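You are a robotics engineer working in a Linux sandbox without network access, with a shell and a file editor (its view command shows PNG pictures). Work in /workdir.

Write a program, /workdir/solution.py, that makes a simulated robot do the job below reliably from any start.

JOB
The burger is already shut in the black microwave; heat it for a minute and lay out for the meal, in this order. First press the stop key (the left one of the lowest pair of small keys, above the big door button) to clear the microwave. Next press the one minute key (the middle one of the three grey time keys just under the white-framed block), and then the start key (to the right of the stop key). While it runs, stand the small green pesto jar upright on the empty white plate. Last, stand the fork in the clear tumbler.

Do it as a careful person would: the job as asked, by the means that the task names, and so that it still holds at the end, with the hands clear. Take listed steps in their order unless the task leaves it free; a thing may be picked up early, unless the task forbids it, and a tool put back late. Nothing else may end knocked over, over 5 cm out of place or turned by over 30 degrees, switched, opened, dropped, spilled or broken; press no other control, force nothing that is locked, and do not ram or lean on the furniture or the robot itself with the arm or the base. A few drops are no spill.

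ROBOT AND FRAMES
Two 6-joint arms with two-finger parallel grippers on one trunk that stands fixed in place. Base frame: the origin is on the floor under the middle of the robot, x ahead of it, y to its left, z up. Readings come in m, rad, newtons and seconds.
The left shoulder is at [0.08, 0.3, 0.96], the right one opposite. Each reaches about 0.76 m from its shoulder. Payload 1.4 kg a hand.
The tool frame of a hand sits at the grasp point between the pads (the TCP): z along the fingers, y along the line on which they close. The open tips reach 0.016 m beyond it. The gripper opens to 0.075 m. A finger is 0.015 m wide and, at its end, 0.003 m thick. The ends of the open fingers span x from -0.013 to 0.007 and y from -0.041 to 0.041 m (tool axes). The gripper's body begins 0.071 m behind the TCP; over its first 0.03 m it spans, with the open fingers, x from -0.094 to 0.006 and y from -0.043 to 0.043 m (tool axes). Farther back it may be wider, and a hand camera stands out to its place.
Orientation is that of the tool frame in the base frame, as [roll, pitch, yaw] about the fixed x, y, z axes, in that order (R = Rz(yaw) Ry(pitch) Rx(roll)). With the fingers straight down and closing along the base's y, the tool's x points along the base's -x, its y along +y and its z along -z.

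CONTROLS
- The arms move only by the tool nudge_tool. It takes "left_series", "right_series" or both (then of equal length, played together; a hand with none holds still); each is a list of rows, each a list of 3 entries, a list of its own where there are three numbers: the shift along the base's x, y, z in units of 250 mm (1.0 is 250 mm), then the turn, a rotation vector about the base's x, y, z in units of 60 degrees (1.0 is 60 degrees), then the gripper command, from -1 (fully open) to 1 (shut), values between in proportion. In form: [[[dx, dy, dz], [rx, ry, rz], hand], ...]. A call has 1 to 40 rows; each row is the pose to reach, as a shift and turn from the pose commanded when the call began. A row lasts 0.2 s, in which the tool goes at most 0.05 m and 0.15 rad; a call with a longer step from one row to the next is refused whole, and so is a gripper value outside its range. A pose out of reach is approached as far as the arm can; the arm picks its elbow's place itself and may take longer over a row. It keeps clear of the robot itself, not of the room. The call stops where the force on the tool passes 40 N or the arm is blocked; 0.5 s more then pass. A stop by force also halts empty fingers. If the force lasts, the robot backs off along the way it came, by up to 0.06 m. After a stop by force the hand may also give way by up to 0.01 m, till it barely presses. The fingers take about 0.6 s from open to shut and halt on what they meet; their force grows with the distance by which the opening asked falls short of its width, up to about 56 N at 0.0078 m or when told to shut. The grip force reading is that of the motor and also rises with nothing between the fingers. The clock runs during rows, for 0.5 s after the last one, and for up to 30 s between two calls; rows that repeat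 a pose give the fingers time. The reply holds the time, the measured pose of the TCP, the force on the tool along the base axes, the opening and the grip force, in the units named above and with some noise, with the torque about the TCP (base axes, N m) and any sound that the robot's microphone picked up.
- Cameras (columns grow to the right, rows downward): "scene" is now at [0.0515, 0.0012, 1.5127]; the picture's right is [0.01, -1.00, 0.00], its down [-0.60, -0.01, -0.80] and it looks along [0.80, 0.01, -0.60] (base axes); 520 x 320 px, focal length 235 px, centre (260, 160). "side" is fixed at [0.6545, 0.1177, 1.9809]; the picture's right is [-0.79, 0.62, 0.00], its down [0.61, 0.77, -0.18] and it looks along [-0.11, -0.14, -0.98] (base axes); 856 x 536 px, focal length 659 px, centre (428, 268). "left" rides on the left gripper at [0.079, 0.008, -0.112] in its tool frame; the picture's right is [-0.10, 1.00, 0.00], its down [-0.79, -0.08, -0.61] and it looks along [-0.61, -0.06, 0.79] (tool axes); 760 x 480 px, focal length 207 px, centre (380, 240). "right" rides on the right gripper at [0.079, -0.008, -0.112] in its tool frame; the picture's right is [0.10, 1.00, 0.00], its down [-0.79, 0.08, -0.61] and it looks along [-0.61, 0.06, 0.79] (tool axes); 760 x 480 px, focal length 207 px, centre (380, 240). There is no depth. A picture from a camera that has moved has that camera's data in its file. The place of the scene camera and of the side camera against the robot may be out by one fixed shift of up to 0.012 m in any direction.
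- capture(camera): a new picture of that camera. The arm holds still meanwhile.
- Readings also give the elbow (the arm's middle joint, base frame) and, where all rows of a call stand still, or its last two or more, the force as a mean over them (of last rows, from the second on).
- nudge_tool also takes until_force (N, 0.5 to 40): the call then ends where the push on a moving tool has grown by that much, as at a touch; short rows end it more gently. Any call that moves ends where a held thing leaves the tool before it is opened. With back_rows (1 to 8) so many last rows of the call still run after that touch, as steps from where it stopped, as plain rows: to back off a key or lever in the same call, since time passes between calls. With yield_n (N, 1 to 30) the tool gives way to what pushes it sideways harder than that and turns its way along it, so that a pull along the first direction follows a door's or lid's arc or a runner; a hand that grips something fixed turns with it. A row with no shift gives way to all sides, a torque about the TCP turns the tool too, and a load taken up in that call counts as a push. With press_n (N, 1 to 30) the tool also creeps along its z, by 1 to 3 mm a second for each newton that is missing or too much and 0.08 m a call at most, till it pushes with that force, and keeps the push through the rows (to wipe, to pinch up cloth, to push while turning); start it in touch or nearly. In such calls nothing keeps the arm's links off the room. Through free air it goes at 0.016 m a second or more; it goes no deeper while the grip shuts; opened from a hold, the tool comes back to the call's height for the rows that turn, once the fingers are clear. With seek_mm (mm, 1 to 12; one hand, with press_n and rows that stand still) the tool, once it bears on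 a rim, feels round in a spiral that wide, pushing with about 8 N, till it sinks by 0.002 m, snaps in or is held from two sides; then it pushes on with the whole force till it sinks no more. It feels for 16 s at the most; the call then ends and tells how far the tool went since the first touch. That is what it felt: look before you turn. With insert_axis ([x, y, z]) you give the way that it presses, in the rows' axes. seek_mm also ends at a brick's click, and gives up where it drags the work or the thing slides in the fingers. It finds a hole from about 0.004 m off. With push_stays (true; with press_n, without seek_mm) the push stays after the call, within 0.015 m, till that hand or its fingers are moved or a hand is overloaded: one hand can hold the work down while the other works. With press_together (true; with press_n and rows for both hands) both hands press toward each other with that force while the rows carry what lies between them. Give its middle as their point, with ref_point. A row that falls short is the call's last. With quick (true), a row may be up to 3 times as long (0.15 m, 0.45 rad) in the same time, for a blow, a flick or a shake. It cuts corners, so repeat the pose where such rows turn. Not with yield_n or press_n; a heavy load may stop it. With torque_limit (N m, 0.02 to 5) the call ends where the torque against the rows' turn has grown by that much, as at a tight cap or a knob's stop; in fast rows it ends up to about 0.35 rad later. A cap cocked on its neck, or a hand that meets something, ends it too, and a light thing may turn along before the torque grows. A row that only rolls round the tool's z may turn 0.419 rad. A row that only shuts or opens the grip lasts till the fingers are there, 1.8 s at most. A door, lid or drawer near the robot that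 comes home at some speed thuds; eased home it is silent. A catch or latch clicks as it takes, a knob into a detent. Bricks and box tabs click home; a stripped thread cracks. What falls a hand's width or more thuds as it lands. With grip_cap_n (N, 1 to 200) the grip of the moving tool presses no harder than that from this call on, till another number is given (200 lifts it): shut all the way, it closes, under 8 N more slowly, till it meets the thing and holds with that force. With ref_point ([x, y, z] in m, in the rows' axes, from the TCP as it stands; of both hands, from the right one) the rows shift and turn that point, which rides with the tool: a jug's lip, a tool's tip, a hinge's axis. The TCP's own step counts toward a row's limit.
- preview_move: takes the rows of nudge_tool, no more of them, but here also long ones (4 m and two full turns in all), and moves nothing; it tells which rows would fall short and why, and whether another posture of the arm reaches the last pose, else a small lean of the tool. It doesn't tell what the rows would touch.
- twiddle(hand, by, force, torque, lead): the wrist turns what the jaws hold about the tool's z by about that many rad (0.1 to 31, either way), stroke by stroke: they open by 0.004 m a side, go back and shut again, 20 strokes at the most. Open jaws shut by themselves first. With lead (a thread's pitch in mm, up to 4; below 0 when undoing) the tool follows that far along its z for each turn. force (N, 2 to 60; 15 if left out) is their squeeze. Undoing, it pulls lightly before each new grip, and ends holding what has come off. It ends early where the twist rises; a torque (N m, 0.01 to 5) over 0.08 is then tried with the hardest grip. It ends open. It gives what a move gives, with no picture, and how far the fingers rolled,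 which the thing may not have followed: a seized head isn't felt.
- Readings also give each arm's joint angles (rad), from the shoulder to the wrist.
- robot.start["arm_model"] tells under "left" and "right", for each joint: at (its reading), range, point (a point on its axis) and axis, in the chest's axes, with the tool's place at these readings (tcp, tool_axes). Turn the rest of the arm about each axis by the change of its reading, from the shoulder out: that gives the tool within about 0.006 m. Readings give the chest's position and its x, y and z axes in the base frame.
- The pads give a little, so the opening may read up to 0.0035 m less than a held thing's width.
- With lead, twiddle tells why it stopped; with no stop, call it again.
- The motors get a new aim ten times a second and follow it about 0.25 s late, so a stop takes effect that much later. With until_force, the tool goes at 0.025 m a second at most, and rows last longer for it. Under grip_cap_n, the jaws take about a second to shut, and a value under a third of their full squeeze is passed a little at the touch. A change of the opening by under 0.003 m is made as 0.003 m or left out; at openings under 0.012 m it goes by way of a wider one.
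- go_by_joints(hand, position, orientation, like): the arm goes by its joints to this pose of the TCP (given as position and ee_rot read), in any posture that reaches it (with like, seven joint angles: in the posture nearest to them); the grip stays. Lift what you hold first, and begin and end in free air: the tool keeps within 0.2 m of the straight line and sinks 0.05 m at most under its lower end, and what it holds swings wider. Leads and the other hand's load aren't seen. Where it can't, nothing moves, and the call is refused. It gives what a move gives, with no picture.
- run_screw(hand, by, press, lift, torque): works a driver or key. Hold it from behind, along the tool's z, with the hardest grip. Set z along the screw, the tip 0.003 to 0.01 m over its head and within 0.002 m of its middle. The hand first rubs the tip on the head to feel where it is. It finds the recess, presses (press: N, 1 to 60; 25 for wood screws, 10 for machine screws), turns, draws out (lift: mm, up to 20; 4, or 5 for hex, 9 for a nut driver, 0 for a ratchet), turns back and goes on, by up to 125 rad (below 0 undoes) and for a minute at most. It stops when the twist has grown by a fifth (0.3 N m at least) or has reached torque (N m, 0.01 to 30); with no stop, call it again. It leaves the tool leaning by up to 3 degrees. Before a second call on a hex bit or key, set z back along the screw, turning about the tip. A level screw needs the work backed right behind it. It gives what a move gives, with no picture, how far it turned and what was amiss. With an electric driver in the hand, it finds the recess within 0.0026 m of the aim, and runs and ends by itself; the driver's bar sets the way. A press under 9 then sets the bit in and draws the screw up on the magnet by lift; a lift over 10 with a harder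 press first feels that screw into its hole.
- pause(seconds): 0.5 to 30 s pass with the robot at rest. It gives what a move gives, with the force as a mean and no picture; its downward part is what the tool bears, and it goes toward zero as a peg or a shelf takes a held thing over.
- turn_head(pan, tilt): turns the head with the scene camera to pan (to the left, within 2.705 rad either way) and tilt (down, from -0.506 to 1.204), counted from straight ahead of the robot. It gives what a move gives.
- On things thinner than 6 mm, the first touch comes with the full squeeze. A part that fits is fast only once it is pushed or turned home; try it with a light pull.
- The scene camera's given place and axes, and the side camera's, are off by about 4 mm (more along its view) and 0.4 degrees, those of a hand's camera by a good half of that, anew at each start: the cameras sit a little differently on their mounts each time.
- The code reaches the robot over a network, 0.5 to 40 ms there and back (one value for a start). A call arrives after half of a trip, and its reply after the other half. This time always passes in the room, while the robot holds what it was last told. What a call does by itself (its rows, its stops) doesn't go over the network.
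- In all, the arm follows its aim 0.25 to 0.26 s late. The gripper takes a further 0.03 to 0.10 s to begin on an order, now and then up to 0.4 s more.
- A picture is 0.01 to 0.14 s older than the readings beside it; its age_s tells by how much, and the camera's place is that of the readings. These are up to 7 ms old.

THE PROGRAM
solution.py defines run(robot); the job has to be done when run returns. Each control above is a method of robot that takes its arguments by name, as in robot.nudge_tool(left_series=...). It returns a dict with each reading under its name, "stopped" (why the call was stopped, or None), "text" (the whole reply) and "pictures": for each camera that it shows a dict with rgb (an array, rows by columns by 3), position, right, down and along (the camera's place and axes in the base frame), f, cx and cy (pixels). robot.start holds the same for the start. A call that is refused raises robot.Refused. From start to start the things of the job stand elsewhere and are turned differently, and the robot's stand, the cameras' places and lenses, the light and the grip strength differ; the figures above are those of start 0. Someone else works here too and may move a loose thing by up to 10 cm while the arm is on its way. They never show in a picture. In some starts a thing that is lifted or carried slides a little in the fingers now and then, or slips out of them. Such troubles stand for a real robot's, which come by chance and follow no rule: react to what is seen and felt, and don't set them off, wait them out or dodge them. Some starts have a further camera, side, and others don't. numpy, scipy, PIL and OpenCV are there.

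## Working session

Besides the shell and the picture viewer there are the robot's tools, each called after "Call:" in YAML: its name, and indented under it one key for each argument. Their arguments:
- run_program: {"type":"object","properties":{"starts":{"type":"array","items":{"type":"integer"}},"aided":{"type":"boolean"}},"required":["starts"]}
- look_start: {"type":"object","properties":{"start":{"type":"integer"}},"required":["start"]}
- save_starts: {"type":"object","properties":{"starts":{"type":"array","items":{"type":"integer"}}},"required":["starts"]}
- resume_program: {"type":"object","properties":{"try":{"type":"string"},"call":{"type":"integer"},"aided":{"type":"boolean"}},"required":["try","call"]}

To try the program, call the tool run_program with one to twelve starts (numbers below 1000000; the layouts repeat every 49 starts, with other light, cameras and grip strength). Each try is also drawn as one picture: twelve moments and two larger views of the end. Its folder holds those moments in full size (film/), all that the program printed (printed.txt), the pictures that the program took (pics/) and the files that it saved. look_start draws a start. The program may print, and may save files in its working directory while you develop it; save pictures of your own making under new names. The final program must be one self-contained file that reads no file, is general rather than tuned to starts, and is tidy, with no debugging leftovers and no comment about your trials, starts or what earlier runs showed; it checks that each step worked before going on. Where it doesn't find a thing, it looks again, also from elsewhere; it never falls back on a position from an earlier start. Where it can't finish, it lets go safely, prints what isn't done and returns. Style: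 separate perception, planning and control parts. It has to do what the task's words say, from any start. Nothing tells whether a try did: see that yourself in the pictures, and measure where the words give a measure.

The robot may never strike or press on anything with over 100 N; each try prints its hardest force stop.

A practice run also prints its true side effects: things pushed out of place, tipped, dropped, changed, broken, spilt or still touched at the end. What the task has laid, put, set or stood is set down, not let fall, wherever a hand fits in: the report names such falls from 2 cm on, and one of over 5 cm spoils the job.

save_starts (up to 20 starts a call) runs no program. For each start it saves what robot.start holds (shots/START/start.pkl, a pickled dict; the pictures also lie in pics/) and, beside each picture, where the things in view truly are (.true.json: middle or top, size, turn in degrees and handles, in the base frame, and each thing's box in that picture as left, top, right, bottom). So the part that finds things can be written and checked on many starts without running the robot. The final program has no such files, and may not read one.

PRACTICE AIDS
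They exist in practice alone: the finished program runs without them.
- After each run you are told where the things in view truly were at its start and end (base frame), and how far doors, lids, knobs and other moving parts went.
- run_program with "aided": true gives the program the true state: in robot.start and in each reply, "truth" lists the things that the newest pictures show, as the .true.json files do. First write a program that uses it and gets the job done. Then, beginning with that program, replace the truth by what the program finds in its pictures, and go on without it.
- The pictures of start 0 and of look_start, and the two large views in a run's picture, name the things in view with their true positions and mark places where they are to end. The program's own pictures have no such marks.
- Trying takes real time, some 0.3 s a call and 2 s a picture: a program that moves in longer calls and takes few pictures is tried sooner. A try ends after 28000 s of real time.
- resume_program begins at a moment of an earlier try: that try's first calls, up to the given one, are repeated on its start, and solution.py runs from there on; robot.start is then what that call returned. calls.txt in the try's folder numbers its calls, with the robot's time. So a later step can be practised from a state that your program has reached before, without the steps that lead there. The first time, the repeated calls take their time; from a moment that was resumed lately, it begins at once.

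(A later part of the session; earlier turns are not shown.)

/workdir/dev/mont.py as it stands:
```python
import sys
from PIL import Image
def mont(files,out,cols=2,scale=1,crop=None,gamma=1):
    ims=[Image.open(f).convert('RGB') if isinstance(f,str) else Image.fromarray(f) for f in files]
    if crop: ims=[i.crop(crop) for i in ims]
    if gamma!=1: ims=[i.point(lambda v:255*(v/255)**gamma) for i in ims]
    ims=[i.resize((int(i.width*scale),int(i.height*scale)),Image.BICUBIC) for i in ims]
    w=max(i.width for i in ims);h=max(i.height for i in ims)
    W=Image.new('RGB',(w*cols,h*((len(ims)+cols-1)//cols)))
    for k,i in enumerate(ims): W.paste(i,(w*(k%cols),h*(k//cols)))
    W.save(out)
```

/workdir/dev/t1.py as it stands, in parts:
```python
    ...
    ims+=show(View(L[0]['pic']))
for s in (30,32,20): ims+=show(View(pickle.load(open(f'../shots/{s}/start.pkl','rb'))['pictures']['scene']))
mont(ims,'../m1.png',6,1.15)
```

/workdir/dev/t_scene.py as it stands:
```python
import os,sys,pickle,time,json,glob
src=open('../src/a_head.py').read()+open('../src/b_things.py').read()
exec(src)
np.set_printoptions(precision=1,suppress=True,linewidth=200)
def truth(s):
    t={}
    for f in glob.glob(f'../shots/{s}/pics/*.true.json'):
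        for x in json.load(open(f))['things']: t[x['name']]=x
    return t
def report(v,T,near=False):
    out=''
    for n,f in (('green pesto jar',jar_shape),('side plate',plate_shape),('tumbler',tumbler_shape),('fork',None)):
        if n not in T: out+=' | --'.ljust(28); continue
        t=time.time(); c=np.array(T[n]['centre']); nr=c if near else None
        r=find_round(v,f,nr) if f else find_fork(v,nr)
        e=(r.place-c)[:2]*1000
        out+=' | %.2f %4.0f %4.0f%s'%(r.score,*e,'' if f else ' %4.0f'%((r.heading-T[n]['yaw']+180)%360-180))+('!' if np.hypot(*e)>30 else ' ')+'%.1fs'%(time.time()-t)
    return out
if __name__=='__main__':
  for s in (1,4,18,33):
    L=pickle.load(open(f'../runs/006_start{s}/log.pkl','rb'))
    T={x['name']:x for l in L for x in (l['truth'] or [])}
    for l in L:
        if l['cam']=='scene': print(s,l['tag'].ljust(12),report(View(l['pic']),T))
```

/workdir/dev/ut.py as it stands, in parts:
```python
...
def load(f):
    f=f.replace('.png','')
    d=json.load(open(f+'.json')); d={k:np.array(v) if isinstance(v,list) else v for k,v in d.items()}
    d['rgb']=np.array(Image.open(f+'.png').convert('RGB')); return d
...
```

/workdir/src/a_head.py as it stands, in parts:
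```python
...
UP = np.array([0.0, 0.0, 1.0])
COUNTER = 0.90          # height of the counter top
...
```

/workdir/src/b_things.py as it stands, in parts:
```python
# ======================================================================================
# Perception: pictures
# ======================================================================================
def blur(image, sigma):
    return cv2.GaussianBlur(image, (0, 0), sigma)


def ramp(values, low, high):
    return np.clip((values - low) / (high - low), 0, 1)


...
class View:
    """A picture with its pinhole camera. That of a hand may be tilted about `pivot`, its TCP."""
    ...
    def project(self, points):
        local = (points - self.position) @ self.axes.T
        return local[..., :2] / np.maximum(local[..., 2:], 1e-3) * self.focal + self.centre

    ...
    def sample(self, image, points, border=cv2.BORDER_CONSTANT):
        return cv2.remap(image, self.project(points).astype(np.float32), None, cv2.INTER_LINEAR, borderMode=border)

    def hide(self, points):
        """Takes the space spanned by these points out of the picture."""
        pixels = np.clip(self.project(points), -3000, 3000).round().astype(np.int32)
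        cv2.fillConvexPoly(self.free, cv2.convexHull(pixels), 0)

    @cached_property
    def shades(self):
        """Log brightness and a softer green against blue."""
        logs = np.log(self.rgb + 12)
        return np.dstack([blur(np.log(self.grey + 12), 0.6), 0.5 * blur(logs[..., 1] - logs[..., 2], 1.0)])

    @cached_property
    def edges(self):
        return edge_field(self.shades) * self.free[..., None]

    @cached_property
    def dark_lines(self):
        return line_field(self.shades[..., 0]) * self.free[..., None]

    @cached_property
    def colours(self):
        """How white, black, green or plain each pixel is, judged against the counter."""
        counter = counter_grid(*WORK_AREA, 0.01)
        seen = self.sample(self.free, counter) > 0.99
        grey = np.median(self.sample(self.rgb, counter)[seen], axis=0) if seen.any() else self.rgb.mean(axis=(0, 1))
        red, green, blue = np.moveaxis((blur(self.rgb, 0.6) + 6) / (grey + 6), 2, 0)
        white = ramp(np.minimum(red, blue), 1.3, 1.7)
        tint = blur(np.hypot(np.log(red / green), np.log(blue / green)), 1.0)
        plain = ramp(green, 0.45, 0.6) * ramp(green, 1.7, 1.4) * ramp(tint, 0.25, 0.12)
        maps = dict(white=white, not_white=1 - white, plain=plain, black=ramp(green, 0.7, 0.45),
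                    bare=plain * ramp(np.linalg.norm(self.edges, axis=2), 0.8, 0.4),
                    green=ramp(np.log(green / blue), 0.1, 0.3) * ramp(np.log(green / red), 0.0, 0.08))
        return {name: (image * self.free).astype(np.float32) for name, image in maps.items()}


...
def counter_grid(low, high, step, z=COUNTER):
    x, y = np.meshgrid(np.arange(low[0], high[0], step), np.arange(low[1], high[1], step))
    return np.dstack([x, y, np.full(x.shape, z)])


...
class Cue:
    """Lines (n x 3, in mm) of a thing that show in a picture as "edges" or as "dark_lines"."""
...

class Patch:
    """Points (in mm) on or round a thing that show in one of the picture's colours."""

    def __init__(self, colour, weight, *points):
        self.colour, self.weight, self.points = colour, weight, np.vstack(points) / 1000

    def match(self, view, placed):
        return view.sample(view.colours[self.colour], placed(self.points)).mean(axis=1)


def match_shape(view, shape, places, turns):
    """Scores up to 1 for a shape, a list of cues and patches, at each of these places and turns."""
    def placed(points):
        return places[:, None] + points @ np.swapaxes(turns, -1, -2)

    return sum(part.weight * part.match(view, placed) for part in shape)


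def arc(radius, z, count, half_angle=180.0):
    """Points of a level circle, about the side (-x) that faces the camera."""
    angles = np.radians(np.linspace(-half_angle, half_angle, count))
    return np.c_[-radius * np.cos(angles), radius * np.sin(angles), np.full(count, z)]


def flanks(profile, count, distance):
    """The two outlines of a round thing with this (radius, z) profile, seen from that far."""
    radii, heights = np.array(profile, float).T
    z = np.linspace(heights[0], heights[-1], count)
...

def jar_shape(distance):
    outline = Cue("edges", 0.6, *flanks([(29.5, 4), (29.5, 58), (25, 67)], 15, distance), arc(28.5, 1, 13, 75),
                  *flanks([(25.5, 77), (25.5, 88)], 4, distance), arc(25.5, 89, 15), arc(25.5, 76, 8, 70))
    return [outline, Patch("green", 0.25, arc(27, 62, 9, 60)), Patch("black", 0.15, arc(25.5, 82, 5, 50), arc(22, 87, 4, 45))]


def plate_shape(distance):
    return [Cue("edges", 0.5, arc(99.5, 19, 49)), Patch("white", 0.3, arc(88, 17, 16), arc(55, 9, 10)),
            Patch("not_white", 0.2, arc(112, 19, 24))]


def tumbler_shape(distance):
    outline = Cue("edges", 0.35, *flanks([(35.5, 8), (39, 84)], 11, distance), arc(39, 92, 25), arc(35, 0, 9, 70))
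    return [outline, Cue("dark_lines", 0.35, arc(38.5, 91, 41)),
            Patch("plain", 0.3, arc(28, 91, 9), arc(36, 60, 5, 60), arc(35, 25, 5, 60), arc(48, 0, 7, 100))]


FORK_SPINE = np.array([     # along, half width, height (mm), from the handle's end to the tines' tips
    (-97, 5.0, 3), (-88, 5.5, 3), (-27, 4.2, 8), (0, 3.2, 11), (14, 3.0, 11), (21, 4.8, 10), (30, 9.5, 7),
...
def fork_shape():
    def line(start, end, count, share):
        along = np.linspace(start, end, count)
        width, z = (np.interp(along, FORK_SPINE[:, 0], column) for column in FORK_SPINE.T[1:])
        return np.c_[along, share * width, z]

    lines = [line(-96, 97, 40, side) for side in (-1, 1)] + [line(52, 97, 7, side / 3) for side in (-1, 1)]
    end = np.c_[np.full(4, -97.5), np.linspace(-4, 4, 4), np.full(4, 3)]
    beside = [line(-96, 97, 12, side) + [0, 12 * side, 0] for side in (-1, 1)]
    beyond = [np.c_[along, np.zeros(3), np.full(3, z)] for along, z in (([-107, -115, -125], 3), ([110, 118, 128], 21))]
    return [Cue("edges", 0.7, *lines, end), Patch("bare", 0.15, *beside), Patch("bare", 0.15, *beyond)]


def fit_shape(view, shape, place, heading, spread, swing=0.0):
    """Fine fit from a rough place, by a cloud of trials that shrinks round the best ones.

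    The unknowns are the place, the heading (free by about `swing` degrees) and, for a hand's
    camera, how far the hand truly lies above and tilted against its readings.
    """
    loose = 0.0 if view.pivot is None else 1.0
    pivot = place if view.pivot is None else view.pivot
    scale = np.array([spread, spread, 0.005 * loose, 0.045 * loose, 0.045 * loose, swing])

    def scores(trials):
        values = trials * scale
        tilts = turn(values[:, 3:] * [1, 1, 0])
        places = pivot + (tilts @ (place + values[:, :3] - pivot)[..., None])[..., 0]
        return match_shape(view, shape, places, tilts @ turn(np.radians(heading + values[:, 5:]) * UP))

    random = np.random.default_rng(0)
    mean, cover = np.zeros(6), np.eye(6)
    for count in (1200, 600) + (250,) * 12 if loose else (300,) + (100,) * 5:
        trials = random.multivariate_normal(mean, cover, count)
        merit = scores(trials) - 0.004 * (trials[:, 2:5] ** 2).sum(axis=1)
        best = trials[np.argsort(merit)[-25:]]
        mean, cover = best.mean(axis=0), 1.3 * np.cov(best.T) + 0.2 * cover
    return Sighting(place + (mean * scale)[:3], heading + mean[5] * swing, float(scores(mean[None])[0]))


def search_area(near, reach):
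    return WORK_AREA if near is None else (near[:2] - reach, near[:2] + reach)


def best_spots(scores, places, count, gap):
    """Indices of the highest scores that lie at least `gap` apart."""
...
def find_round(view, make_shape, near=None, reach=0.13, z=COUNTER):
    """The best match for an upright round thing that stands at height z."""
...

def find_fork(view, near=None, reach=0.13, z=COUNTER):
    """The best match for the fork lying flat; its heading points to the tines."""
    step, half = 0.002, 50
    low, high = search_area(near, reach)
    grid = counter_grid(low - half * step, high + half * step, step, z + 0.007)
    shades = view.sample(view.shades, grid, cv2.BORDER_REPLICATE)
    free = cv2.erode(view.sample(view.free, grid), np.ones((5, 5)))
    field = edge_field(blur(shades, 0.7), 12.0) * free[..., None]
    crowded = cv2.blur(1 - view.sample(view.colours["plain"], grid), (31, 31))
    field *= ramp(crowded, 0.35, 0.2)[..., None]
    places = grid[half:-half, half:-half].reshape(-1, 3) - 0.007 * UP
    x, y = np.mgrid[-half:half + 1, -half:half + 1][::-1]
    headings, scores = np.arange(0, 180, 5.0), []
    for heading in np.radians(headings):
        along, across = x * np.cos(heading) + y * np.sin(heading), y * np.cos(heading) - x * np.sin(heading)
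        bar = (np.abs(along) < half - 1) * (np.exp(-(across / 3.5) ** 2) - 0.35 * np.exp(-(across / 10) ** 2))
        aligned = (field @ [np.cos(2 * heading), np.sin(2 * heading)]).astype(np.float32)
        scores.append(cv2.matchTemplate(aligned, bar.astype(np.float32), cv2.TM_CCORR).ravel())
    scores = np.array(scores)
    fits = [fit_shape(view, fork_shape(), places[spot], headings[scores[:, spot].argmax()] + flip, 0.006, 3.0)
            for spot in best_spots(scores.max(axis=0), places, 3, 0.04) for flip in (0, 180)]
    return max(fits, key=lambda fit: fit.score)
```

View /workdir/m1.png

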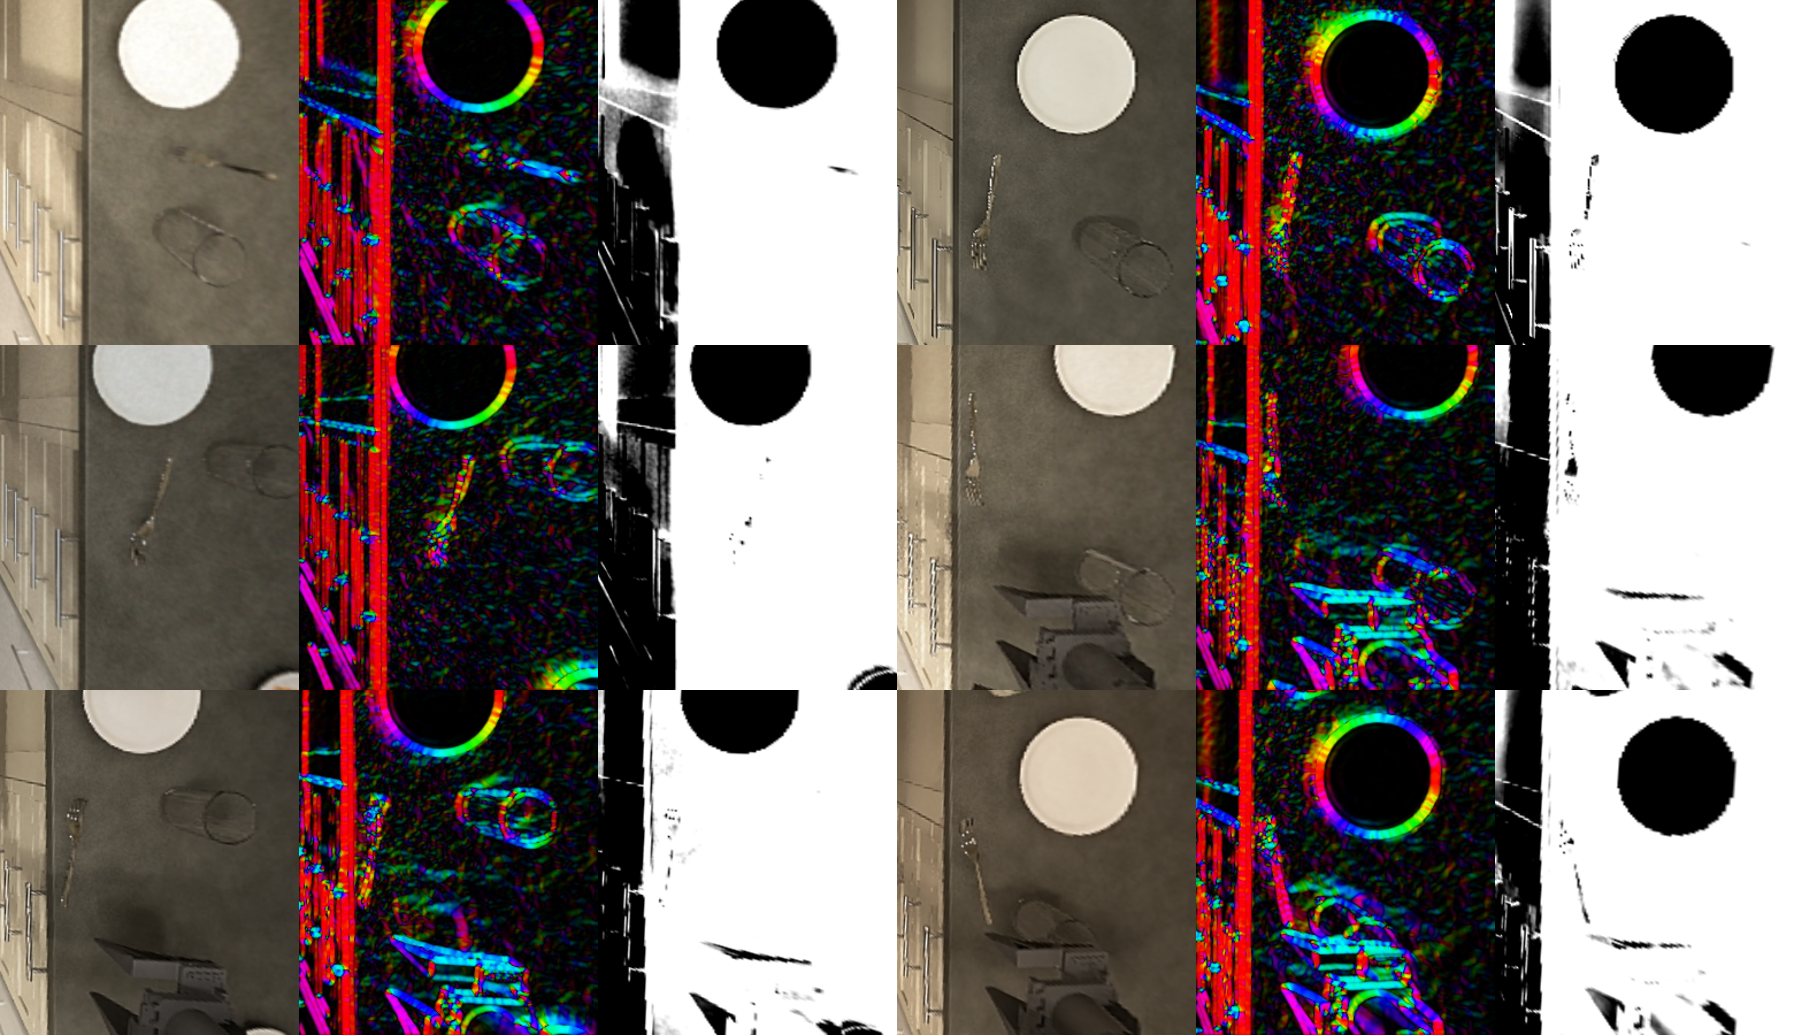

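```bash
cd /workdir/src; python - <<'E'
s=open('b_things.py').read()
a=s.index('        maps = dict(white'); b=s.index('        return {name: (image')
s=s[:a]+'''        maps = dict(white=white, not_white=1 - white, plain=plain, black=ramp(green, 0.7, 0.45),
                    bare=plain * (1 - self.odd), odd=self.odd,
                    green=ramp(np.log(green / blue), 0.1, 0.3) * ramp(np.log(green / red), 0.0, 0.08))
'''+s[b:]
s=s.replace('''    @cached_property
    def colours(self):''','''    @cached_property
    def odd(self):
        """Where something small differs from what lies round it."""
        size = 2 * int(np.clip(0.03 * self.focal / abs(self.position[2] - COUNTER), 8, 50)) + 1
        around = blur(cv2.medianBlur(self.rgb.astype(np.uint8), size).astype(np.float32), 2)
        change = np.log((blur(self.rgb, 0.6) + 12) / (around + 12))
        shade, warmth = change.mean(axis=2), blur(change[..., 0] - change[..., 2], 1.0)
        return ramp(blur(np.hypot(shade, 2.5 * warmth), 0.7), 0.04, 0.14)

    @cached_property
    def colours(self):''')
s=s.replace('''    return [Cue("edges", 0.7, *lines, end), Patch("bare", 0.15, *beside), Patch("bare", 0.15, *beyond)]
''','''    body = [line(-95, 45, 30, 0)] + [line(28, 94, 12, share) for share in (-0.9, -0.3, 0.3, 0.9)]
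    return [Cue("edges", 0.45, *lines, end), Patch("odd", 0.3, *body), Patch("bare", 0.15, *beside), Patch("bare", 0.1, *beyond)]
''')
a=s.index('def find_fork')
s=s[:a]+'''def counter_mask(view, grid):
    """The part of a 2 mm grid that the bare counter spans, which leaves out its front edge."""
    bare = view.sample(view.colours["plain"] * (np.linalg.norm(view.edges, axis=2) < 0.6), grid) > 0.5
    count, labels, stats, _ = cv2.connectedComponentsWithStats(
        cv2.morphologyEx(bare.astype(np.uint8), cv2.MORPH_OPEN, np.ones((7, 7))), connectivity=4)
    mask = np.zeros(bare.shape, np.float32)
    if count > 1:
        largest = labels == 1 + stats[1:, cv2.CC_STAT_AREA].argmax()
        cv2.fillConvexPoly(mask, cv2.convexHull(cv2.findNonZero(largest.astype(np.uint8))), 1)
    return mask


def find_fork(view, near=None, reach=0.13, z=COUNTER):
    """The best match for the fork lying flat; its heading points to the tines."""
    step, half = 0.002, 60
    low, high = search_area(near, reach)
    grid = counter_grid(low - half * step, high + half * step, step, z + 0.007)
    open_space = cv2.morphologyEx(view.sample(view.colours["plain"], grid), cv2.MORPH_CLOSE, np.ones((15, 15)))
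    odd = view.sample(view.colours["odd"], grid) * counter_mask(view, grid) * open_space
    places = grid[half:-half, half:-half].reshape(-1, 3) - 0.007 * UP
    y, x = 1000 * step * np.mgrid[-half:half + 1, -half:half + 1]
    headings, scores = np.arange(0, 180, 5.0), []
    for cos, sin, _ in map(level, headings):
        bar = ((np.abs(x * cos + y * sin) < 97) & (np.abs(y * cos - x * sin) < 6)).astype(np.float32)
        scores.append(cv2.matchTemplate(odd, blur(bar, 1) - blur(bar, 7), cv2.TM_CCORR).ravel())
    scores = np.array(scores)
    fits = [fit_shape(view, fork_shape(), places[spot], headings[scores[:, spot].argmax()] + flip, 0.008, 3.0)
            for spot in best_spots(scores.max(axis=0), places, 3, 0.05) for flip in (0, 180)]
    return max(fits, key=lambda fit: fit.score)


'''
open('b_things.py','w').write(s)
E
cd ../dev; python t_scene.py | cut -c1-15,62-; cat > t_shots.py <<'E'
from t_scene import *
cv2.setNumThreads(1)
for s in range(int(sys.argv[1]),int(sys.argv[2])):
    print(s,report(View(pickle.load(open(f'../shots/{s}/start.pkl','rb'))['pictures']['scene']),truth(s)),flush=True)
E
export OMP_NUM_THREADS=1 OPENBLAS_NUM_THREADS=1; python t_shots.py 0 30 > o1.txt & python t_shots.py 30 60 > o2.txt; wait; cat o1.txt o2.txt | sed 's/[0-9]\.[0-9]s//g; s/  */ /g'
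```

```text
1 survey        0.59    8   -8 0.7s | 0.67 -234 -514   69!4.3s
1 surveyL       0.57   10   -5 1.0s | 0.68 -229 -425 -105!2.6s
1 surveyR       0.66    6  -11 0.7s | 0.66    6  -13    0 1.4s
1 panel start   0.60    8   -8 0.9s | 0.61    9  -12    0 1.8s
1 jar near      0.60    8   -9 0.6s | 0.62    1  -13    0 2.0s
1 over tumbler  0.51  100  131!0.8s | 0.70 -230 -224 -104!2.2s
4 survey        0.63   13    7 1.0s | 0.74    8    5    0 2.7s
4 surveyL       0.62   12    8 1.0s | 0.70  -45 -543   -9!1.5s
4 surveyR       0.65   12    6 0.8s | 0.62  153 -337   57!0.9s
4 panel start   0.62   13    7 0.7s | 0.75    7    4    0 1.3s
4 jar near      0.63   13    7 0.8s | 0.75    8    5   -0 1.2s
4 over tumbler  0.56   13    7 0.7s | 0.74    6    7   -1 1.0s
18 survey      | 0.59    4   -7 1.0s | 0.74 -120 -206  160!0.8s
18 surveyL     | 0.60    5   -6 0.8s | 0.73 -120 -299  -25!1.1s
18 surveyR     | 0.62    2   -7 0.8s | 0.48   31  -96   -2!0.8s
18 panel start | 0.57    4   -7 0.9s | 0.74 -119 -207  160!1.0s
18 jar near    | 0.58    4   -7 0.8s | 0.73 -119 -207  160!0.8s
18 over tumbler| 0.51    8   -6 0.8s | 0.64  182  217 -143!0.8s
33 survey      | 0.65   -6    0 0.8s | 0.62   -4   -7   -2 0.9s
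33 surveyL     | 0.59   -8    3 0.8s | 0.64   -6   -0   -0 0.9s
33 surveyR     | 0.76   -1   -1 0.9s | 0.39  325  117   41!1.0s
33 panel start | 0.65   -6    1 0.8s | 0.66   -4   -3   -2 0.9s
33 jar near    | 0.60   -6    0 0.9s | 0.66   -4   -2   -2 0.8s
33 over tumbler| 0.59   -3    0 0.8s | 0.74  205  294 -141!0.9s
0 | 0.68 7 -11 | 0.98 2 -7 | 0.50 2 -4 | 0.62 19 183 -84!
1 | 0.71 13 -11 | 0.98 11 -10 | 0.46 11 -12 | 0.58 11 -10 -1 
2 | 0.79 -1 6 | 0.99 0 7 | 0.59 3 8 | 0.60 -1 6 3 
3 | 0.72 0 -5 | 0.99 0 -5 | 0.52 1 -7 | 0.71 -101 -269 44!
4 | 0.80 15 2 | 0.98 14 4 | 0.46 221 65! | 0.56 234 111 96!
5 | 0.80 13 -2 | 0.99 12 3 | 0.58 10 6 | 0.57 216 -760 41!
6 | 0.40 1 668! | 0.99 11 -11 | 0.64 11 -6 | 0.56 178 -667 -18!
7 | 0.79 -1 -4 | 0.98 -3 -0 | 0.67 -7 2 | 0.52 105 -434 -136!
8 | 0.82 -0 -10 | 0.99 2 -11 | 0.57 2 -7 | 0.67 84 249 -169!
9 | 0.82 -0 -3 | 0.99 1 -3 | 0.61 -3 -8 | 0.76 -134 -229 -14!
10 | 0.74 3 12 | 0.99 2 12 | 0.55 4 12 | 0.66 174 265 27!
11 | 0.81 9 -5 | 0.99 8 -2 | 0.60 10 -2 | 0.57 152 183 -123!
12 | 0.78 11 -3 | 0.99 8 -1 | 0.52 9 2 | 0.61 89 183 14!
13 | 0.86 8 -13 | 0.99 6 -10 | 0.58 4 -8 | 0.66 413 239 -62!
14 | 0.82 14 -6 | 0.99 12 -1 | 0.52 13 2 | 0.65 11 3 1 
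15 | 0.83 8 5 | 0.98 7 6 | 0.58 8 6 | 0.69 -198 -409 -100!
16 | 0.82 -5 7 | 0.98 -4 7 | 0.63 -2 7 | 0.76 -3 9 -0 
17 | 0.76 12 -6 | 0.98 11 -3 | 0.57 14 -1 | 0.70 9 2 -0 
18 | 0.83 6 -11 | 0.99 3 -8 | 0.57 4 -7 | 0.73 -120 -207 160!
19 | 0.77 6 -12 | 0.99 6 -10 | 0.55 5 -6 | 0.65 113 177 -171!
20 | 0.81 -2 -1 | 0.99 -6 -0 | 0.55 -52 -41! | 0.57 290 303 -29!
21 | 0.83 -7 -7 | 0.99 -7 -1 | 0.59 -3 2 | 0.70 -200 -644 -85!
22 | 0.79 10 2 | 0.99 7 5 | 0.59 7 5 | 0.69 5 5 -1 
23 | 0.83 7 -4 | 0.98 7 2 | 0.58 15 9 | 0.67 7 6 2 
24 | 0.83 -2 -14 | 0.99 -1 -11 | 0.61 3 -8 | 0.55 143 193 113!
25 | 0.82 9 0 | 0.99 7 2 | 0.57 9 6 | 0.46 120 186 -57!
26 | 0.77 -4 -5 | 0.99 -4 -5 | 0.73 -5 -7 | 0.57 208 -465 62!
27 | 0.77 9 3 | 0.99 8 6 | 0.60 11 9 | 0.57 10 -639 -94!
28 | 0.81 3 5 | 0.99 3 6 | 0.68 4 6 | 0.51 41 27 -107!
29 | 0.33 -81 742! | 0.99 -3 2 | 0.68 -3 4 | 0.65 -3 -5 9 
30 | 0.80 10 -4 | 0.99 12 -1 | 0.50 11 3 | 0.68 439 444 95!
31 | 0.72 17 2 | 0.98 16 3 | 0.51 16 5 | 0.63 132 170 156!
32 | 0.84 -10 11 | 0.99 -8 10 | 0.72 -7 9 | 0.66 -6 14 -1 
33 | 0.79 -7 5 | 0.99 -6 3 | 0.64 -7 -1 | 0.72 -8 -3 1 
34 | 0.74 -1 -9 | 0.99 -3 -3 | 0.61 1 -1 | 0.53 41 -689 -176!
35 | 0.79 1 -9 | 0.99 -0 -7 | 0.65 2 -5 | 0.66 -25 -413 130!
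36 | 0.84 -3 -1 | 0.99 -5 -2 | 0.60 -6 -1 | 0.56 107 -53 -168!
37 | 0.82 4 -1 | 0.99 5 -1 | 0.56 4 -2 | 0.62 97 205 -11!
38 | 0.84 11 -5 | 0.98 11 -3 | 0.65 11 -2 | 0.67 166 160 131!
39 | 0.74 1 1 | 0.98 -1 2 | 0.53 1 7 | 0.66 100 186 -134!
40 | 0.83 6 -3 | 0.99 5 -1 | 0.66 5 0 | 0.45 -25 50 -111!
41 | 0.73 -1 -15 | 0.99 -4 -6 | 0.56 -3 -1 | 0.56 5 -2 -2 
42 | 0.81 1 -2 | 0.98 -2 1 | 0.66 -1 2 | 0.70 -2 4 -1 
43 | 0.82 15 -1 | 0.98 18 3 | 0.55 23 4 | 0.64 120 180 -135!
44 | 0.82 1 8 | 0.99 -1 11 | 0.56 2 12 | 0.67 -2 244 104!
45 | 0.83 5 9 | 0.98 7 12 | 0.62 6 12 | 0.45 21 120 124!
46 | 0.82 0 13 | 0.99 -1 14 | 0.58 -2 14 | 0.67 80 207 -64!
47 | 0.84 -8 -3 | 0.99 -8 -4 | 0.60 -10 -5 | 0.62 36 188 -69!
48 | 0.78 -7 1 | 0.99 -7 1 | 0.54 -7 -2 | 0.67 118 287 6!
49 | 0.73 1 2 | 0.99 -1 5 | 0.63 -2 5 | 0.68 31 207 -87!
50 | 0.76 -3 6 | 0.99 -4 2 | 0.64 -4 1 | 0.66 -3 3 -2 
51 | 0.75 2 -6 | 0.99 3 -7 | 0.55 4 -8 | 0.63 134 325 -66!
52 | 0.72 -5 -9 | 0.99 -6 -8 | 0.63 -9 -8 | 0.53 -16 -16 2 
53 | 0.78 1 -5 | 0.99 -1 -3 | 0.45 -19 62! | 0.69 -61 -550 162!
54 | 0.80 11 5 | 0.98 12 9 | 0.53 15 13 | 0.65 119 195 -56!
55 | 0.36 -10 678! | 0.99 0 -2 | 0.63 0 2 | 0.56 151 -648 -15!
56 | 0.80 7 -13 | 0.99 5 -8 | 0.65 4 -5 | 0.56 118 -444 -136!
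57 | 0.83 15 -8 | 0.98 14 -7 | 0.63 11 -4 | 0.63 96 245 -166!
58 | 0.81 -2 -1 | 0.99 -1 5 | 0.53 4 8 | 0.75 -138 -221 -15!
59 | 0.78 6 12 | 0.98 6 13 | 0.57 7 18 | 0.60 249 -663 130!
```

```bash
cd /workdir/src; python - <<'E'
s=open('b_things.py').read()
a=s.index('class Patch:'); b=s.index('def arc(')
s=s[:a]+'''class Patch:
    """Points (in mm) on or round a thing that show in one of the picture's colours."""

    def __init__(self, colour, weight, *points):
        self.colour, self.weight, self.points = colour, weight, np.vstack(points) / 1000

    def match(self, view, placed):
        return view.sample(view.colours[self.colour], placed(self.points)).mean(axis=1)


def match_shape(view, shape, places, turns):
    """Scores up to 1 for a shape at each of these places and turns.

    A shape is a list of cues and patches that add to the score, and a list of patches that must
    hold: each of those takes up to its weight's share of the score away.
    """
    def placed(points):
        return places[:, None] + points @ np.swapaxes(turns, -1, -2)

    signs, musts = shape
    score = sum(part.weight * part.match(view, placed) for part in signs)
    for part in musts:
        score = score * (1 - part.weight * ramp(part.match(view, placed), 0.75, 0.2))
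    return score


'''+s[b:]
a=s.index('def jar_shape'); b=s.index('FORK_SPINE = ')
s=s[:a]+'''def jar_shape(distance):
    outline = Cue("edges", 0.8, *flanks([(29.5, 4), (29.5, 58), (25, 67)], 15, distance), arc(28.5, 1, 13, 75),
                  *flanks([(25.5, 77), (25.5, 88)], 4, distance), arc(25.5, 89, 15), arc(25.5, 76, 8, 70))
    lid = Patch("black", 0.2, arc(25.5, 82, 5, 50), arc(22, 87, 4, 45))
    return [outline, lid], [Patch("green", 0.6, arc(27, 62, 9, 60))]


def plate_shape(distance):
    return [Cue("edges", 1.0, arc(99.5, 19, 49))], [Patch("white", 0.8, arc(88, 17, 16), arc(55, 9, 10))]


def tumbler_shape(distance):
    outline = Cue("edges", 0.5, *flanks([(35.5, 8), (39, 84)], 11, distance), arc(39, 92, 25), arc(35, 0, 9, 70))
    inside = Patch("plain", 0.7, arc(28, 91, 9), arc(36, 60, 5, 60), arc(35, 25, 5, 60), arc(48, 0, 7, 100))
    return [outline, Cue("dark_lines", 0.5, arc(38.5, 91, 41))], [inside]


'''+s[b:]
a=s.index('    beside = [line('); b=s.index('def fit_shape')
s=s[:a]+'''    body = [line(-95, 45, 30, 0)] + [line(28, 94, 12, share) for share in (-0.9, -0.3, 0.3, 0.9)]
    beside = [line(-96, 97, 12, side) + [0, 10 * side, 0] for side in (-1, 1)]
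    beyond = [np.c_[along, np.zeros(3), np.full(3, z)] for along, z in (([-109, -117, -125], 3), ([112, 120, 128], 21))]
    return ([Cue("edges", 0.6, *lines, end), Patch("odd", 0.4, *body)],
            [Patch("bare", 0.6, side) for side in beside] + [Patch("bare", 0.3, *beyond)])


'''+s[b:]
a=s.index('def counter_mask')
s=s[:a]+'''def find_fork(view, near=None, reach=0.13, z=COUNTER):
    """The best match for the fork lying flat; its heading points to the tines."""
    step, half = 0.002, 60
    low, high = search_area(near, reach)
    grid = counter_grid(low - half * step, high + half * step, step, z + 0.007)
    odd, bare = (view.sample(view.colours[colour], grid) for colour in ("odd", "bare"))
    places = grid[half:-half, half:-half].reshape(-1, 3) - 0.007 * UP
    y, x = 1000 * step * np.mgrid[-half:half + 1, -half:half + 1]
    headings, scores = np.arange(0, 180, 5.0), []
    for cos, sin, _ in map(level, headings):
        along, across = x * cos + y * sin, y * cos - x * sin
        bars = [((np.abs(along) < 97) & (np.abs(across - offset) < 5)).astype(np.float32) for offset in (0, -19, 19)]
        middle, left, right = (cv2.matchTemplate(image, bar / bar.sum(), cv2.TM_CCORR).ravel()
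                               for image, bar in zip((odd, bare, bare), bars))
        scores.append(middle * np.minimum(left, right) ** 2)
    scores = np.array(scores)
    fits = [fit_shape(view, fork_shape(), places[spot], headings[scores[:, spot].argmax()] + flip, 0.008, 3.0)
            for spot in best_spots(scores.max(axis=0), places, 3, 0.05) for flip in (0, 180)]
    return max(fits, key=lambda fit: fit.score)


'''
open('b_things.py','w').write(s)
E
cd ../dev; export OMP_NUM_THREADS=1 OPENBLAS_NUM_THREADS=1; python t_scene.py | sed 's/  */ /g' ; python t_shots.py 0 30 > o1.txt & python t_shots.py 30 60 > o2.txt; wait; cat o1.txt o2.txt | sed 's/[0-9]\.[0-9]s//g; s/  */ /g' | awk -F'|' '{print $1,$5}' | paste - - - -;  cat o1.txt o2.txt | sed 's/[0-9]\.[0-9]s//g; s/  */ /g' | awk -F'|' '{split($4,a," "); printf "%s%s ", a[1], ($4~/!/?"!":"")}'
```

```text
1 survey | 0.65 13 -12 0.6s | 0.97 10 -11 0.4s | 0.42 8 -8 0.8s | 0.52 -1 -14 1 1.2s
1 surveyL | 0.69 15 -9 0.7s | 0.97 12 -8 0.4s | 0.38 10 -5 0.8s | 0.55 -0 -11 2 1.1s
1 surveyR | 0.65 10 -14 0.7s | 0.98 7 -13 0.5s | 0.60 6 -11 0.8s | 0.58 6 -13 0 1.4s
1 panel start | 0.65 12 -11 0.7s | 0.97 10 -10 0.5s | 0.43 8 -9 0.8s | 0.53 9 -13 -1 1.2s
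1 jar near | 0.25 13 -10 0.7s | 0.97 10 -11 0.4s | 0.43 8 -9 0.8s | 0.54 -0 -14 -0 1.2s
1 over tumbler | 0.63 12 -11 0.7s | 0.97 9 -11 0.4s | 0.30 100 131!0.8s | 0.54 11 -10 -1 1.2s
4 survey | 0.76 15 3 0.7s | 0.96 14 3 0.5s | 0.47 13 7 0.7s | 0.67 7 2 1 1.2s
4 surveyL | 0.79 12 4 0.6s | 0.97 12 4 0.4s | 0.46 12 8 0.8s | 0.57 6 4 0 1.7s
4 surveyR | 0.79 16 0 0.7s | 0.97 13 3 0.5s | 0.54 12 6 0.8s | 0.57 -42 -583 -13!1.2s
4 panel start | 0.77 15 2 0.6s | 0.96 13 3 0.4s | 0.46 13 7 0.7s | 0.69 6 5 -0 1.2s
4 jar near | 0.26 246 -307!0.7s | 0.96 13 4 0.5s | 0.48 13 7 1.0s | 0.70 7 5 -1 1.5s
4 over tumbler | 0.76 15 2 0.8s | 0.96 13 3 0.5s | 0.37 13 7 0.8s | 0.68 6 8 -1 1.3s
18 survey | 0.77 5 -11 0.7s | 0.97 3 -8 0.5s | 0.41 4 -7 0.8s | 0.55 -123 -483 -25!1.3s
18 surveyL | 0.80 4 -11 0.6s | 0.97 4 -8 0.4s | 0.43 5 -6 0.8s | 0.62 -125 -493 -27!1.3s
18 surveyR | 0.77 3 -11 0.7s | 0.98 2 -7 0.4s | 0.46 2 -7 0.7s | 0.34 45 -124 -174!1.0s
18 panel start | 0.78 6 -11 0.6s | 0.97 3 -8 0.4s | 0.39 4 -7 0.6s | 0.51 6 -30 3!0.9s
18 jar near | 0.16 56 -95!0.5s | 0.97 3 -8 0.4s | 0.40 4 -7 0.7s | 0.58 -128 -514 -28!1.0s
18 over tumbler | 0.76 6 -11 0.7s | 0.97 3 -8 0.5s | 0.30 9 -6 1.0s | 0.47 -124 -507 -24!1.7s
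33 survey | 0.76 -5 6 0.8s | 0.99 -5 4 0.5s | 0.49 -6 0 0.9s | 0.51 -5 -6 -3 1.7s
33 surveyL | 0.79 -9 9 0.8s | 0.99 -8 5 0.5s | 0.42 -8 3 0.9s | 0.53 -6 -1 0 1.4s
33 surveyR | 0.72 2 1 0.8s | 0.99 -1 0 0.5s | 0.66 -1 -1 0.9s | 0.44 284 -45 94!1.5s
33 panel start | 0.49 -6 8 0.8s | 0.99 -5 3 0.5s | 0.50 -6 0 0.9s | 0.56 -5 -3 -1 1.4s
33 jar near | 0.19 182 -134!0.8s | 0.99 -5 4 0.5s | 0.43 -6 0 0.9s | 0.56 -5 -2 -1 1.4s
33 over tumbler | 0.73 -5 6 0.8s | 0.99 -4 4 0.5s | 0.41 -3 1 0.9s | 0.54 -5 -9 -2 1.5s
0   0.31 112 11 -163!	1   0.48 13 -10 0 	2   0.36 83 -7 -164!	3   0.28 116 -64 70!
4   0.67 10 5 0 	5   0.44 226 -131 -131!	6   0.42 -71 -654 -19!	7   0.52 171 -138 75!
8   0.52 -15 -79 -9!	9   0.40 184 -52 -90!	10   0.38 -95 -796 84!	11   0.43 233 -58 162!
12   0.42 -14 -75 -6!	13   0.47 -1 -12 -0 	14   0.61 12 7 1 	15   0.44 25 8 1 
16   0.68 -5 7 -1 	17   0.63 9 -1 -1 	18   0.50 10 -38 3!	19   0.40 -8 -104 0!
20   0.62 -7 5 3 	21   0.55 -6 2 -2 	22   0.61 5 3 -2 	23   0.57 12 4 4 
24   0.32 2 -45 -3!	25   0.39 11 -66 -6!	26   0.48 234 -196 103!	27   0.39 199 -61 -53!
28   0.42 170 -208 39!	29   0.56 153 -151 27!	30   0.59 8 -1 -0 	31   0.41 -92 -485 -30!
32   0.57 -7 14 -2 	33   0.62 -7 -9 1 	34   0.44 171 -138 -137!	35   0.52 -2 -8 0 
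36   0.48 228 -50 43!	37   0.34 224 -5 95!	38   0.58 -85 -422 -45!	39   0.31 127 -90 -37!
40   0.39 19 -74 52!	41   0.46 10 -1 -1 	42   0.56 -3 4 -1 	43   0.43 263 -145 147!
44   0.46 50 1 5!	45   0.44 204 -51 -82!	46   0.36 228 -99 20!	47   0.40 83 -126 -148!
48   0.30 292 55 92!	49   0.37 105 -156 -165!	50   0.58 -3 3 -2 	51   0.38 1 -9 1 
52   0.55 -113 -510 -141!	53   0.45 -5 -5 -0 	54   0.40 233 -122 -127!	55   0.40 14 -44 -2!
56   0.46 22 -73 0!	57   0.44 -7 -81 -7!	58   0.39 185 -35 -91!	59   0.51 290 70 -37!
0.29 0.25! 0.41 0.31 0.25! 0.40 0.49 0.54 0.38 0.45 0.36 0.43 0.31 0.39 0.31 0.40 0.47 0.39 0.39 0.35 0.36! 0.41 0.42 0.40 0.44 0.39 0.62 0.43 0.55 0.55 0.31! 0.30 0.61 0.49 0.44 0.50 0.43 0.38 0.49 0.34 0.53 0.37 0.51 0.36 0.37 0.46 0.40 0.43 0.34 0.48 0.48 0.36 0.48 0.27! 0.33 0.47 0.51 0.47 0.33 0.39 
```

```bash
cd /workdir/dev; cat > t1.py <<'E'
from t_scene import *
from mont import mont
ims=[]
def show(v):
    lo=np.array([.2,-.5]);grid=counter_grid(lo,np.array([.8,.55]),.003,.907)
    rgb=v.sample(v.rgb,grid).astype(np.uint8); r=find_fork(v)
    cv2.circle(rgb,tuple(((r.place[:2]-lo)/.003).astype(int)),10,(255,0,0))
    return [rgb,(255*np.dstack([v.sample(v.colours[k],grid) for k in ('odd','bare','plain')])).astype(np.uint8)]
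L=pickle.load(open(f'../runs/006_start18/log.pkl','rb'))
ims+=show(View(L[0]['pic']))
for s in (7,29,38,52,59,26,44): ims+=show(View(pickle.load(open(f'../shots/{s}/start.pkl','rb'))['pictures']['scene']))
mont(ims,'../m1.png',8,1.15)
E
python t1.py
```

```text
(no output)
```

View /workdir/m1.png

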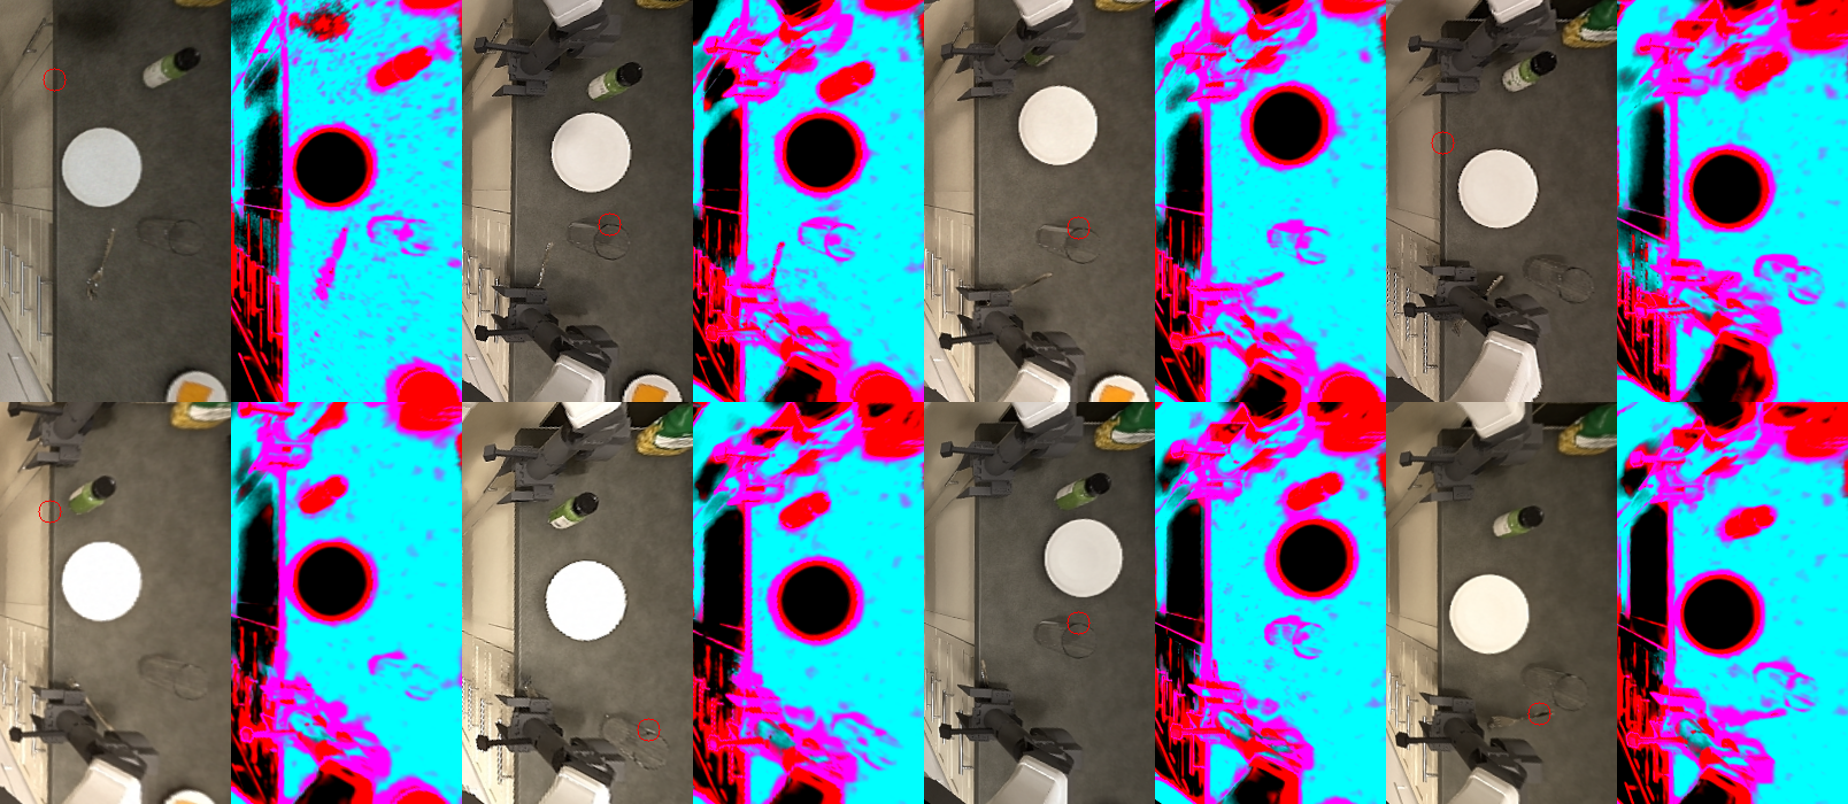

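```bash
cd /workdir/src; python - <<'E'
s=open('b_things.py').read()
s=s.replace('[0, 10 * side, 0] for side','[0, 15 * side, 0] for side')
s=s.replace('(([-109, -117, -125], 3), ([112, 120, 128], 21))','(([-112, -120, -128], 3), ([114, 122, 130], 21))')
a=s.index('def find_fork')
s=s[:a]+'''def hull_mask(shape, pixels):
    return cv2.fillConvexPoly(np.zeros(shape, np.float32), cv2.convexHull(pixels.round().astype(np.int32)), 1)


def counter_span(bare):
    """What the largest bare stretch spans, in a view from above: the counter without its edge."""
    solid = cv2.morphologyEx((bare > 0.6).astype(np.uint8), cv2.MORPH_OPEN, np.ones((7, 7)))
    count, labels, stats, _ = cv2.connectedComponentsWithStats(solid, connectivity=4)
    if count < 2:
        return np.zeros_like(bare)
    return hull_mask(bare.shape, np.argwhere(labels == 1 + stats[1:, cv2.CC_STAT_AREA].argmax())[:, ::-1])


def find_fork(view, tumbler, near=None, reach=0.13, z=COUNTER):
    """The best match for the fork lying flat; its heading points to the tines."""
    step, half = 0.002, 60
    low, high = search_area(near, reach)
    grid = counter_grid(low - half * step, high + half * step, step, z + 0.007)
    glass = hull_mask(view.grey.shape, view.project(tumbler + np.vstack([arc(44, 94, 13), arc(42, 0, 13)]) / 1000))
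    odd = view.sample(view.colours["odd"] * (1 - 0.8 * glass), grid)
    bare = view.sample(np.maximum(view.colours["bare"], 0.9 * glass), grid)
    odd *= counter_span(bare)
    places = grid[half:-half, half:-half].reshape(-1, 3) - 0.007 * UP
    y, x = 1000 * step * np.mgrid[-half:half + 1, -half:half + 1]
    headings, scores = np.arange(0, 180, 5.0), []
    for cos, sin, _ in map(level, headings):
        along, across = x * cos + y * sin, y * cos - x * sin
        bars = [((np.abs(along) < 97) & (np.abs(across - offset) < 5)).astype(np.float32) for offset in (0, -21, 21)]
        middle, left, right = (cv2.matchTemplate(image, bar / bar.sum(), cv2.TM_CCORR).ravel()
                               for image, bar in zip((odd, bare, bare), bars))
        scores.append(middle * np.minimum(left, right) * (left + right))
    turned, scores = headings[np.argmax(scores, axis=0)], np.max(scores, axis=0)
    spots = [spot for spot in best_spots(scores, places, 3, 0.04) if scores[spot] >= 0.7 * scores.max()]
    fits = [fit_shape(view, fork_shape(), places[spot], turned[spot] + flip, 0.008, 3.0)
            for spot in spots for flip in (0, 180)]
    return max(fits, key=lambda fit: fit.score)


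'''
open('b_things.py','w').write(s)
E
cd ../dev; sed -i "s/find_fork(v,nr)/find_fork(v,np.r_[T['tumbler']['centre'][:2],.9] if 'tumbler' in T else np.zeros(3),nr)/" t_scene.py; cat > t_hand.py <<'E'
from t_scene import *
from mont import mont
def draw(v,shape,r,rgb):
    pass
for s in (1,4,18,33):
    L=pickle.load(open(f'../runs/006_start{s}/log.pkl','rb'))
    T={x['name']:x for l in L for x in (l['truth'] or [])}
    for l in L:
        want={'survey':['fork'],'surveyL':['fork'],'over tumbler':['fork'],'jar far':['green pesto jar','side plate'],'jar near':['green pesto jar'],'left survey':['fork','tumbler'],'fork hover':['fork'],'tumbler left':['tumbler'],'tumbler watch':['tumbler']}.get(l['tag'],[])
        if l['tag']=='jar near' and l['cam']=='scene': continue
        for n in want:
            v=View(l['pic'],None if l['cam']=='scene' else np.array(l['last'][l['cam']+'_position'])); c=np.array(T[n]['centre']); c[2]=.9; t=time.time()
            f={'green pesto jar':jar_shape,'side plate':plate_shape,'tumbler':tumbler_shape}.get(n)
            r=find_round(v,f,c) if f else find_fork(v,np.r_[T['tumbler']['centre'][:2],.9],None if l['cam']=='scene' else c)
            print(s,l['tag'],n[-7:],'%.2f'%r.score,((r.place-c)*1000).round(),'' if f else '%.0f'%((r.heading-T[n]['yaw']+180)%360-180),'%.1fs'%(time.time()-t))
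E
export OMP_NUM_THREADS=1 OPENBLAS_NUM_THREADS=1; python t_hand.py | paste - -
```

```text
1 survey fork 0.53 [ -3. -15.   0.] 1 1.7s	1 surveyL fork 0.55 [ -1. -11.   0.] 2 1.1s
1 jar far sto jar 0.48 [-32.  -5.  -3.]  0.5s	1 jar far e plate 0.98 [-3. -2. -8.]  0.4s
1 jar near sto jar 0.60 [ 9.  0. -9.]  0.5s	1 tumbler watch tumbler 0.52 [ -4. -11. -11.]  0.6s
1 left survey fork 0.62 [-3.  2. -1.] -5 1.7s	1 left survey tumbler 0.52 [-1. -7. -6.]  0.6s
1 fork hover fork 0.26 [43. 79. -5.] -23 1.6s	1 tumbler left tumbler 0.63 [ 2. -1. -7.]  0.6s
1 over tumbler fork 0.54 [ 12. -10.   0.] -2 1.3s	4 survey fork 0.68 [8. 5. 0.] 1 1.4s
4 surveyL fork 0.58 [5. 4. 0.] 0 1.3s	4 jar far sto jar 0.80 [12.  2.  3.]  0.5s
4 jar far e plate 0.97 [-5. -2.  2.]  0.5s	4 jar near sto jar 0.58 [7. 1. 1.]  0.5s
4 tumbler watch tumbler 0.33 [ 9. 11. -6.]  0.6s	4 left survey fork 0.88 [ 3. -9. -1.] 1 1.3s
4 left survey tumbler 0.46 [-7. -2.  1.]  0.6s	4 fork hover fork 0.27 [140. -29.  -0.] -115 0.7s
4 tumbler left tumbler 0.58 [ 5. -6. -3.]  0.6s	4 over tumbler fork 0.68 [7. 8. 0.] -1 1.3s
18 survey fork 0.61 [-3. -9.  0.] 2 1.3s	18 surveyL fork 0.57 [  7. -29.   0.] 5 1.4s
18 jar far sto jar 0.57 [17.  3.  3.]  0.5s	18 jar far e plate 0.16 [41. 39. -4.]  0.4s
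18 jar near sto jar 0.37 [55. -1.  3.]  0.5s	18 tumbler watch tumbler 0.41 [18. 41. -2.]  0.6s
18 left survey fork 0.84 [ 4.  1. -2.] -2 1.6s	18 left survey tumbler 0.40 [-8. -3.  2.]  0.6s
18 fork hover fork 0.83 [-8. -4. -2.] -1 1.7s	18 tumbler left tumbler 0.66 [-5.  3. -6.]  0.6s
18 over tumbler fork 0.50 [  7. -33.   0.] 3 1.3s	33 survey fork 0.51 [-4. -2.  0.] -3 1.4s
33 surveyL fork 0.55 [-4.  1.  0.] 0 1.3s	33 jar far sto jar 0.46 [21.  2.  8.]  0.6s
33 jar far e plate 0.63 [27. 11. -6.]  0.5s	33 jar near sto jar 0.35 [40.  7.  3.]  0.6s
33 tumbler watch tumbler 0.28 [22. 44.  4.]  0.7s	33 left survey fork 0.83 [ 2. -1. -4.] -1 1.4s
33 left survey tumbler 0.51 [-2. -2. -5.]  0.7s	33 fork hover fork 0.26 [189. -16.  -3.] -115 0.8s
33 tumbler left tumbler 0.56 [3. 1. 0.]  0.7s	33 over tumbler fork 0.56 [-5. -1.  0.] -4 1.4s
```

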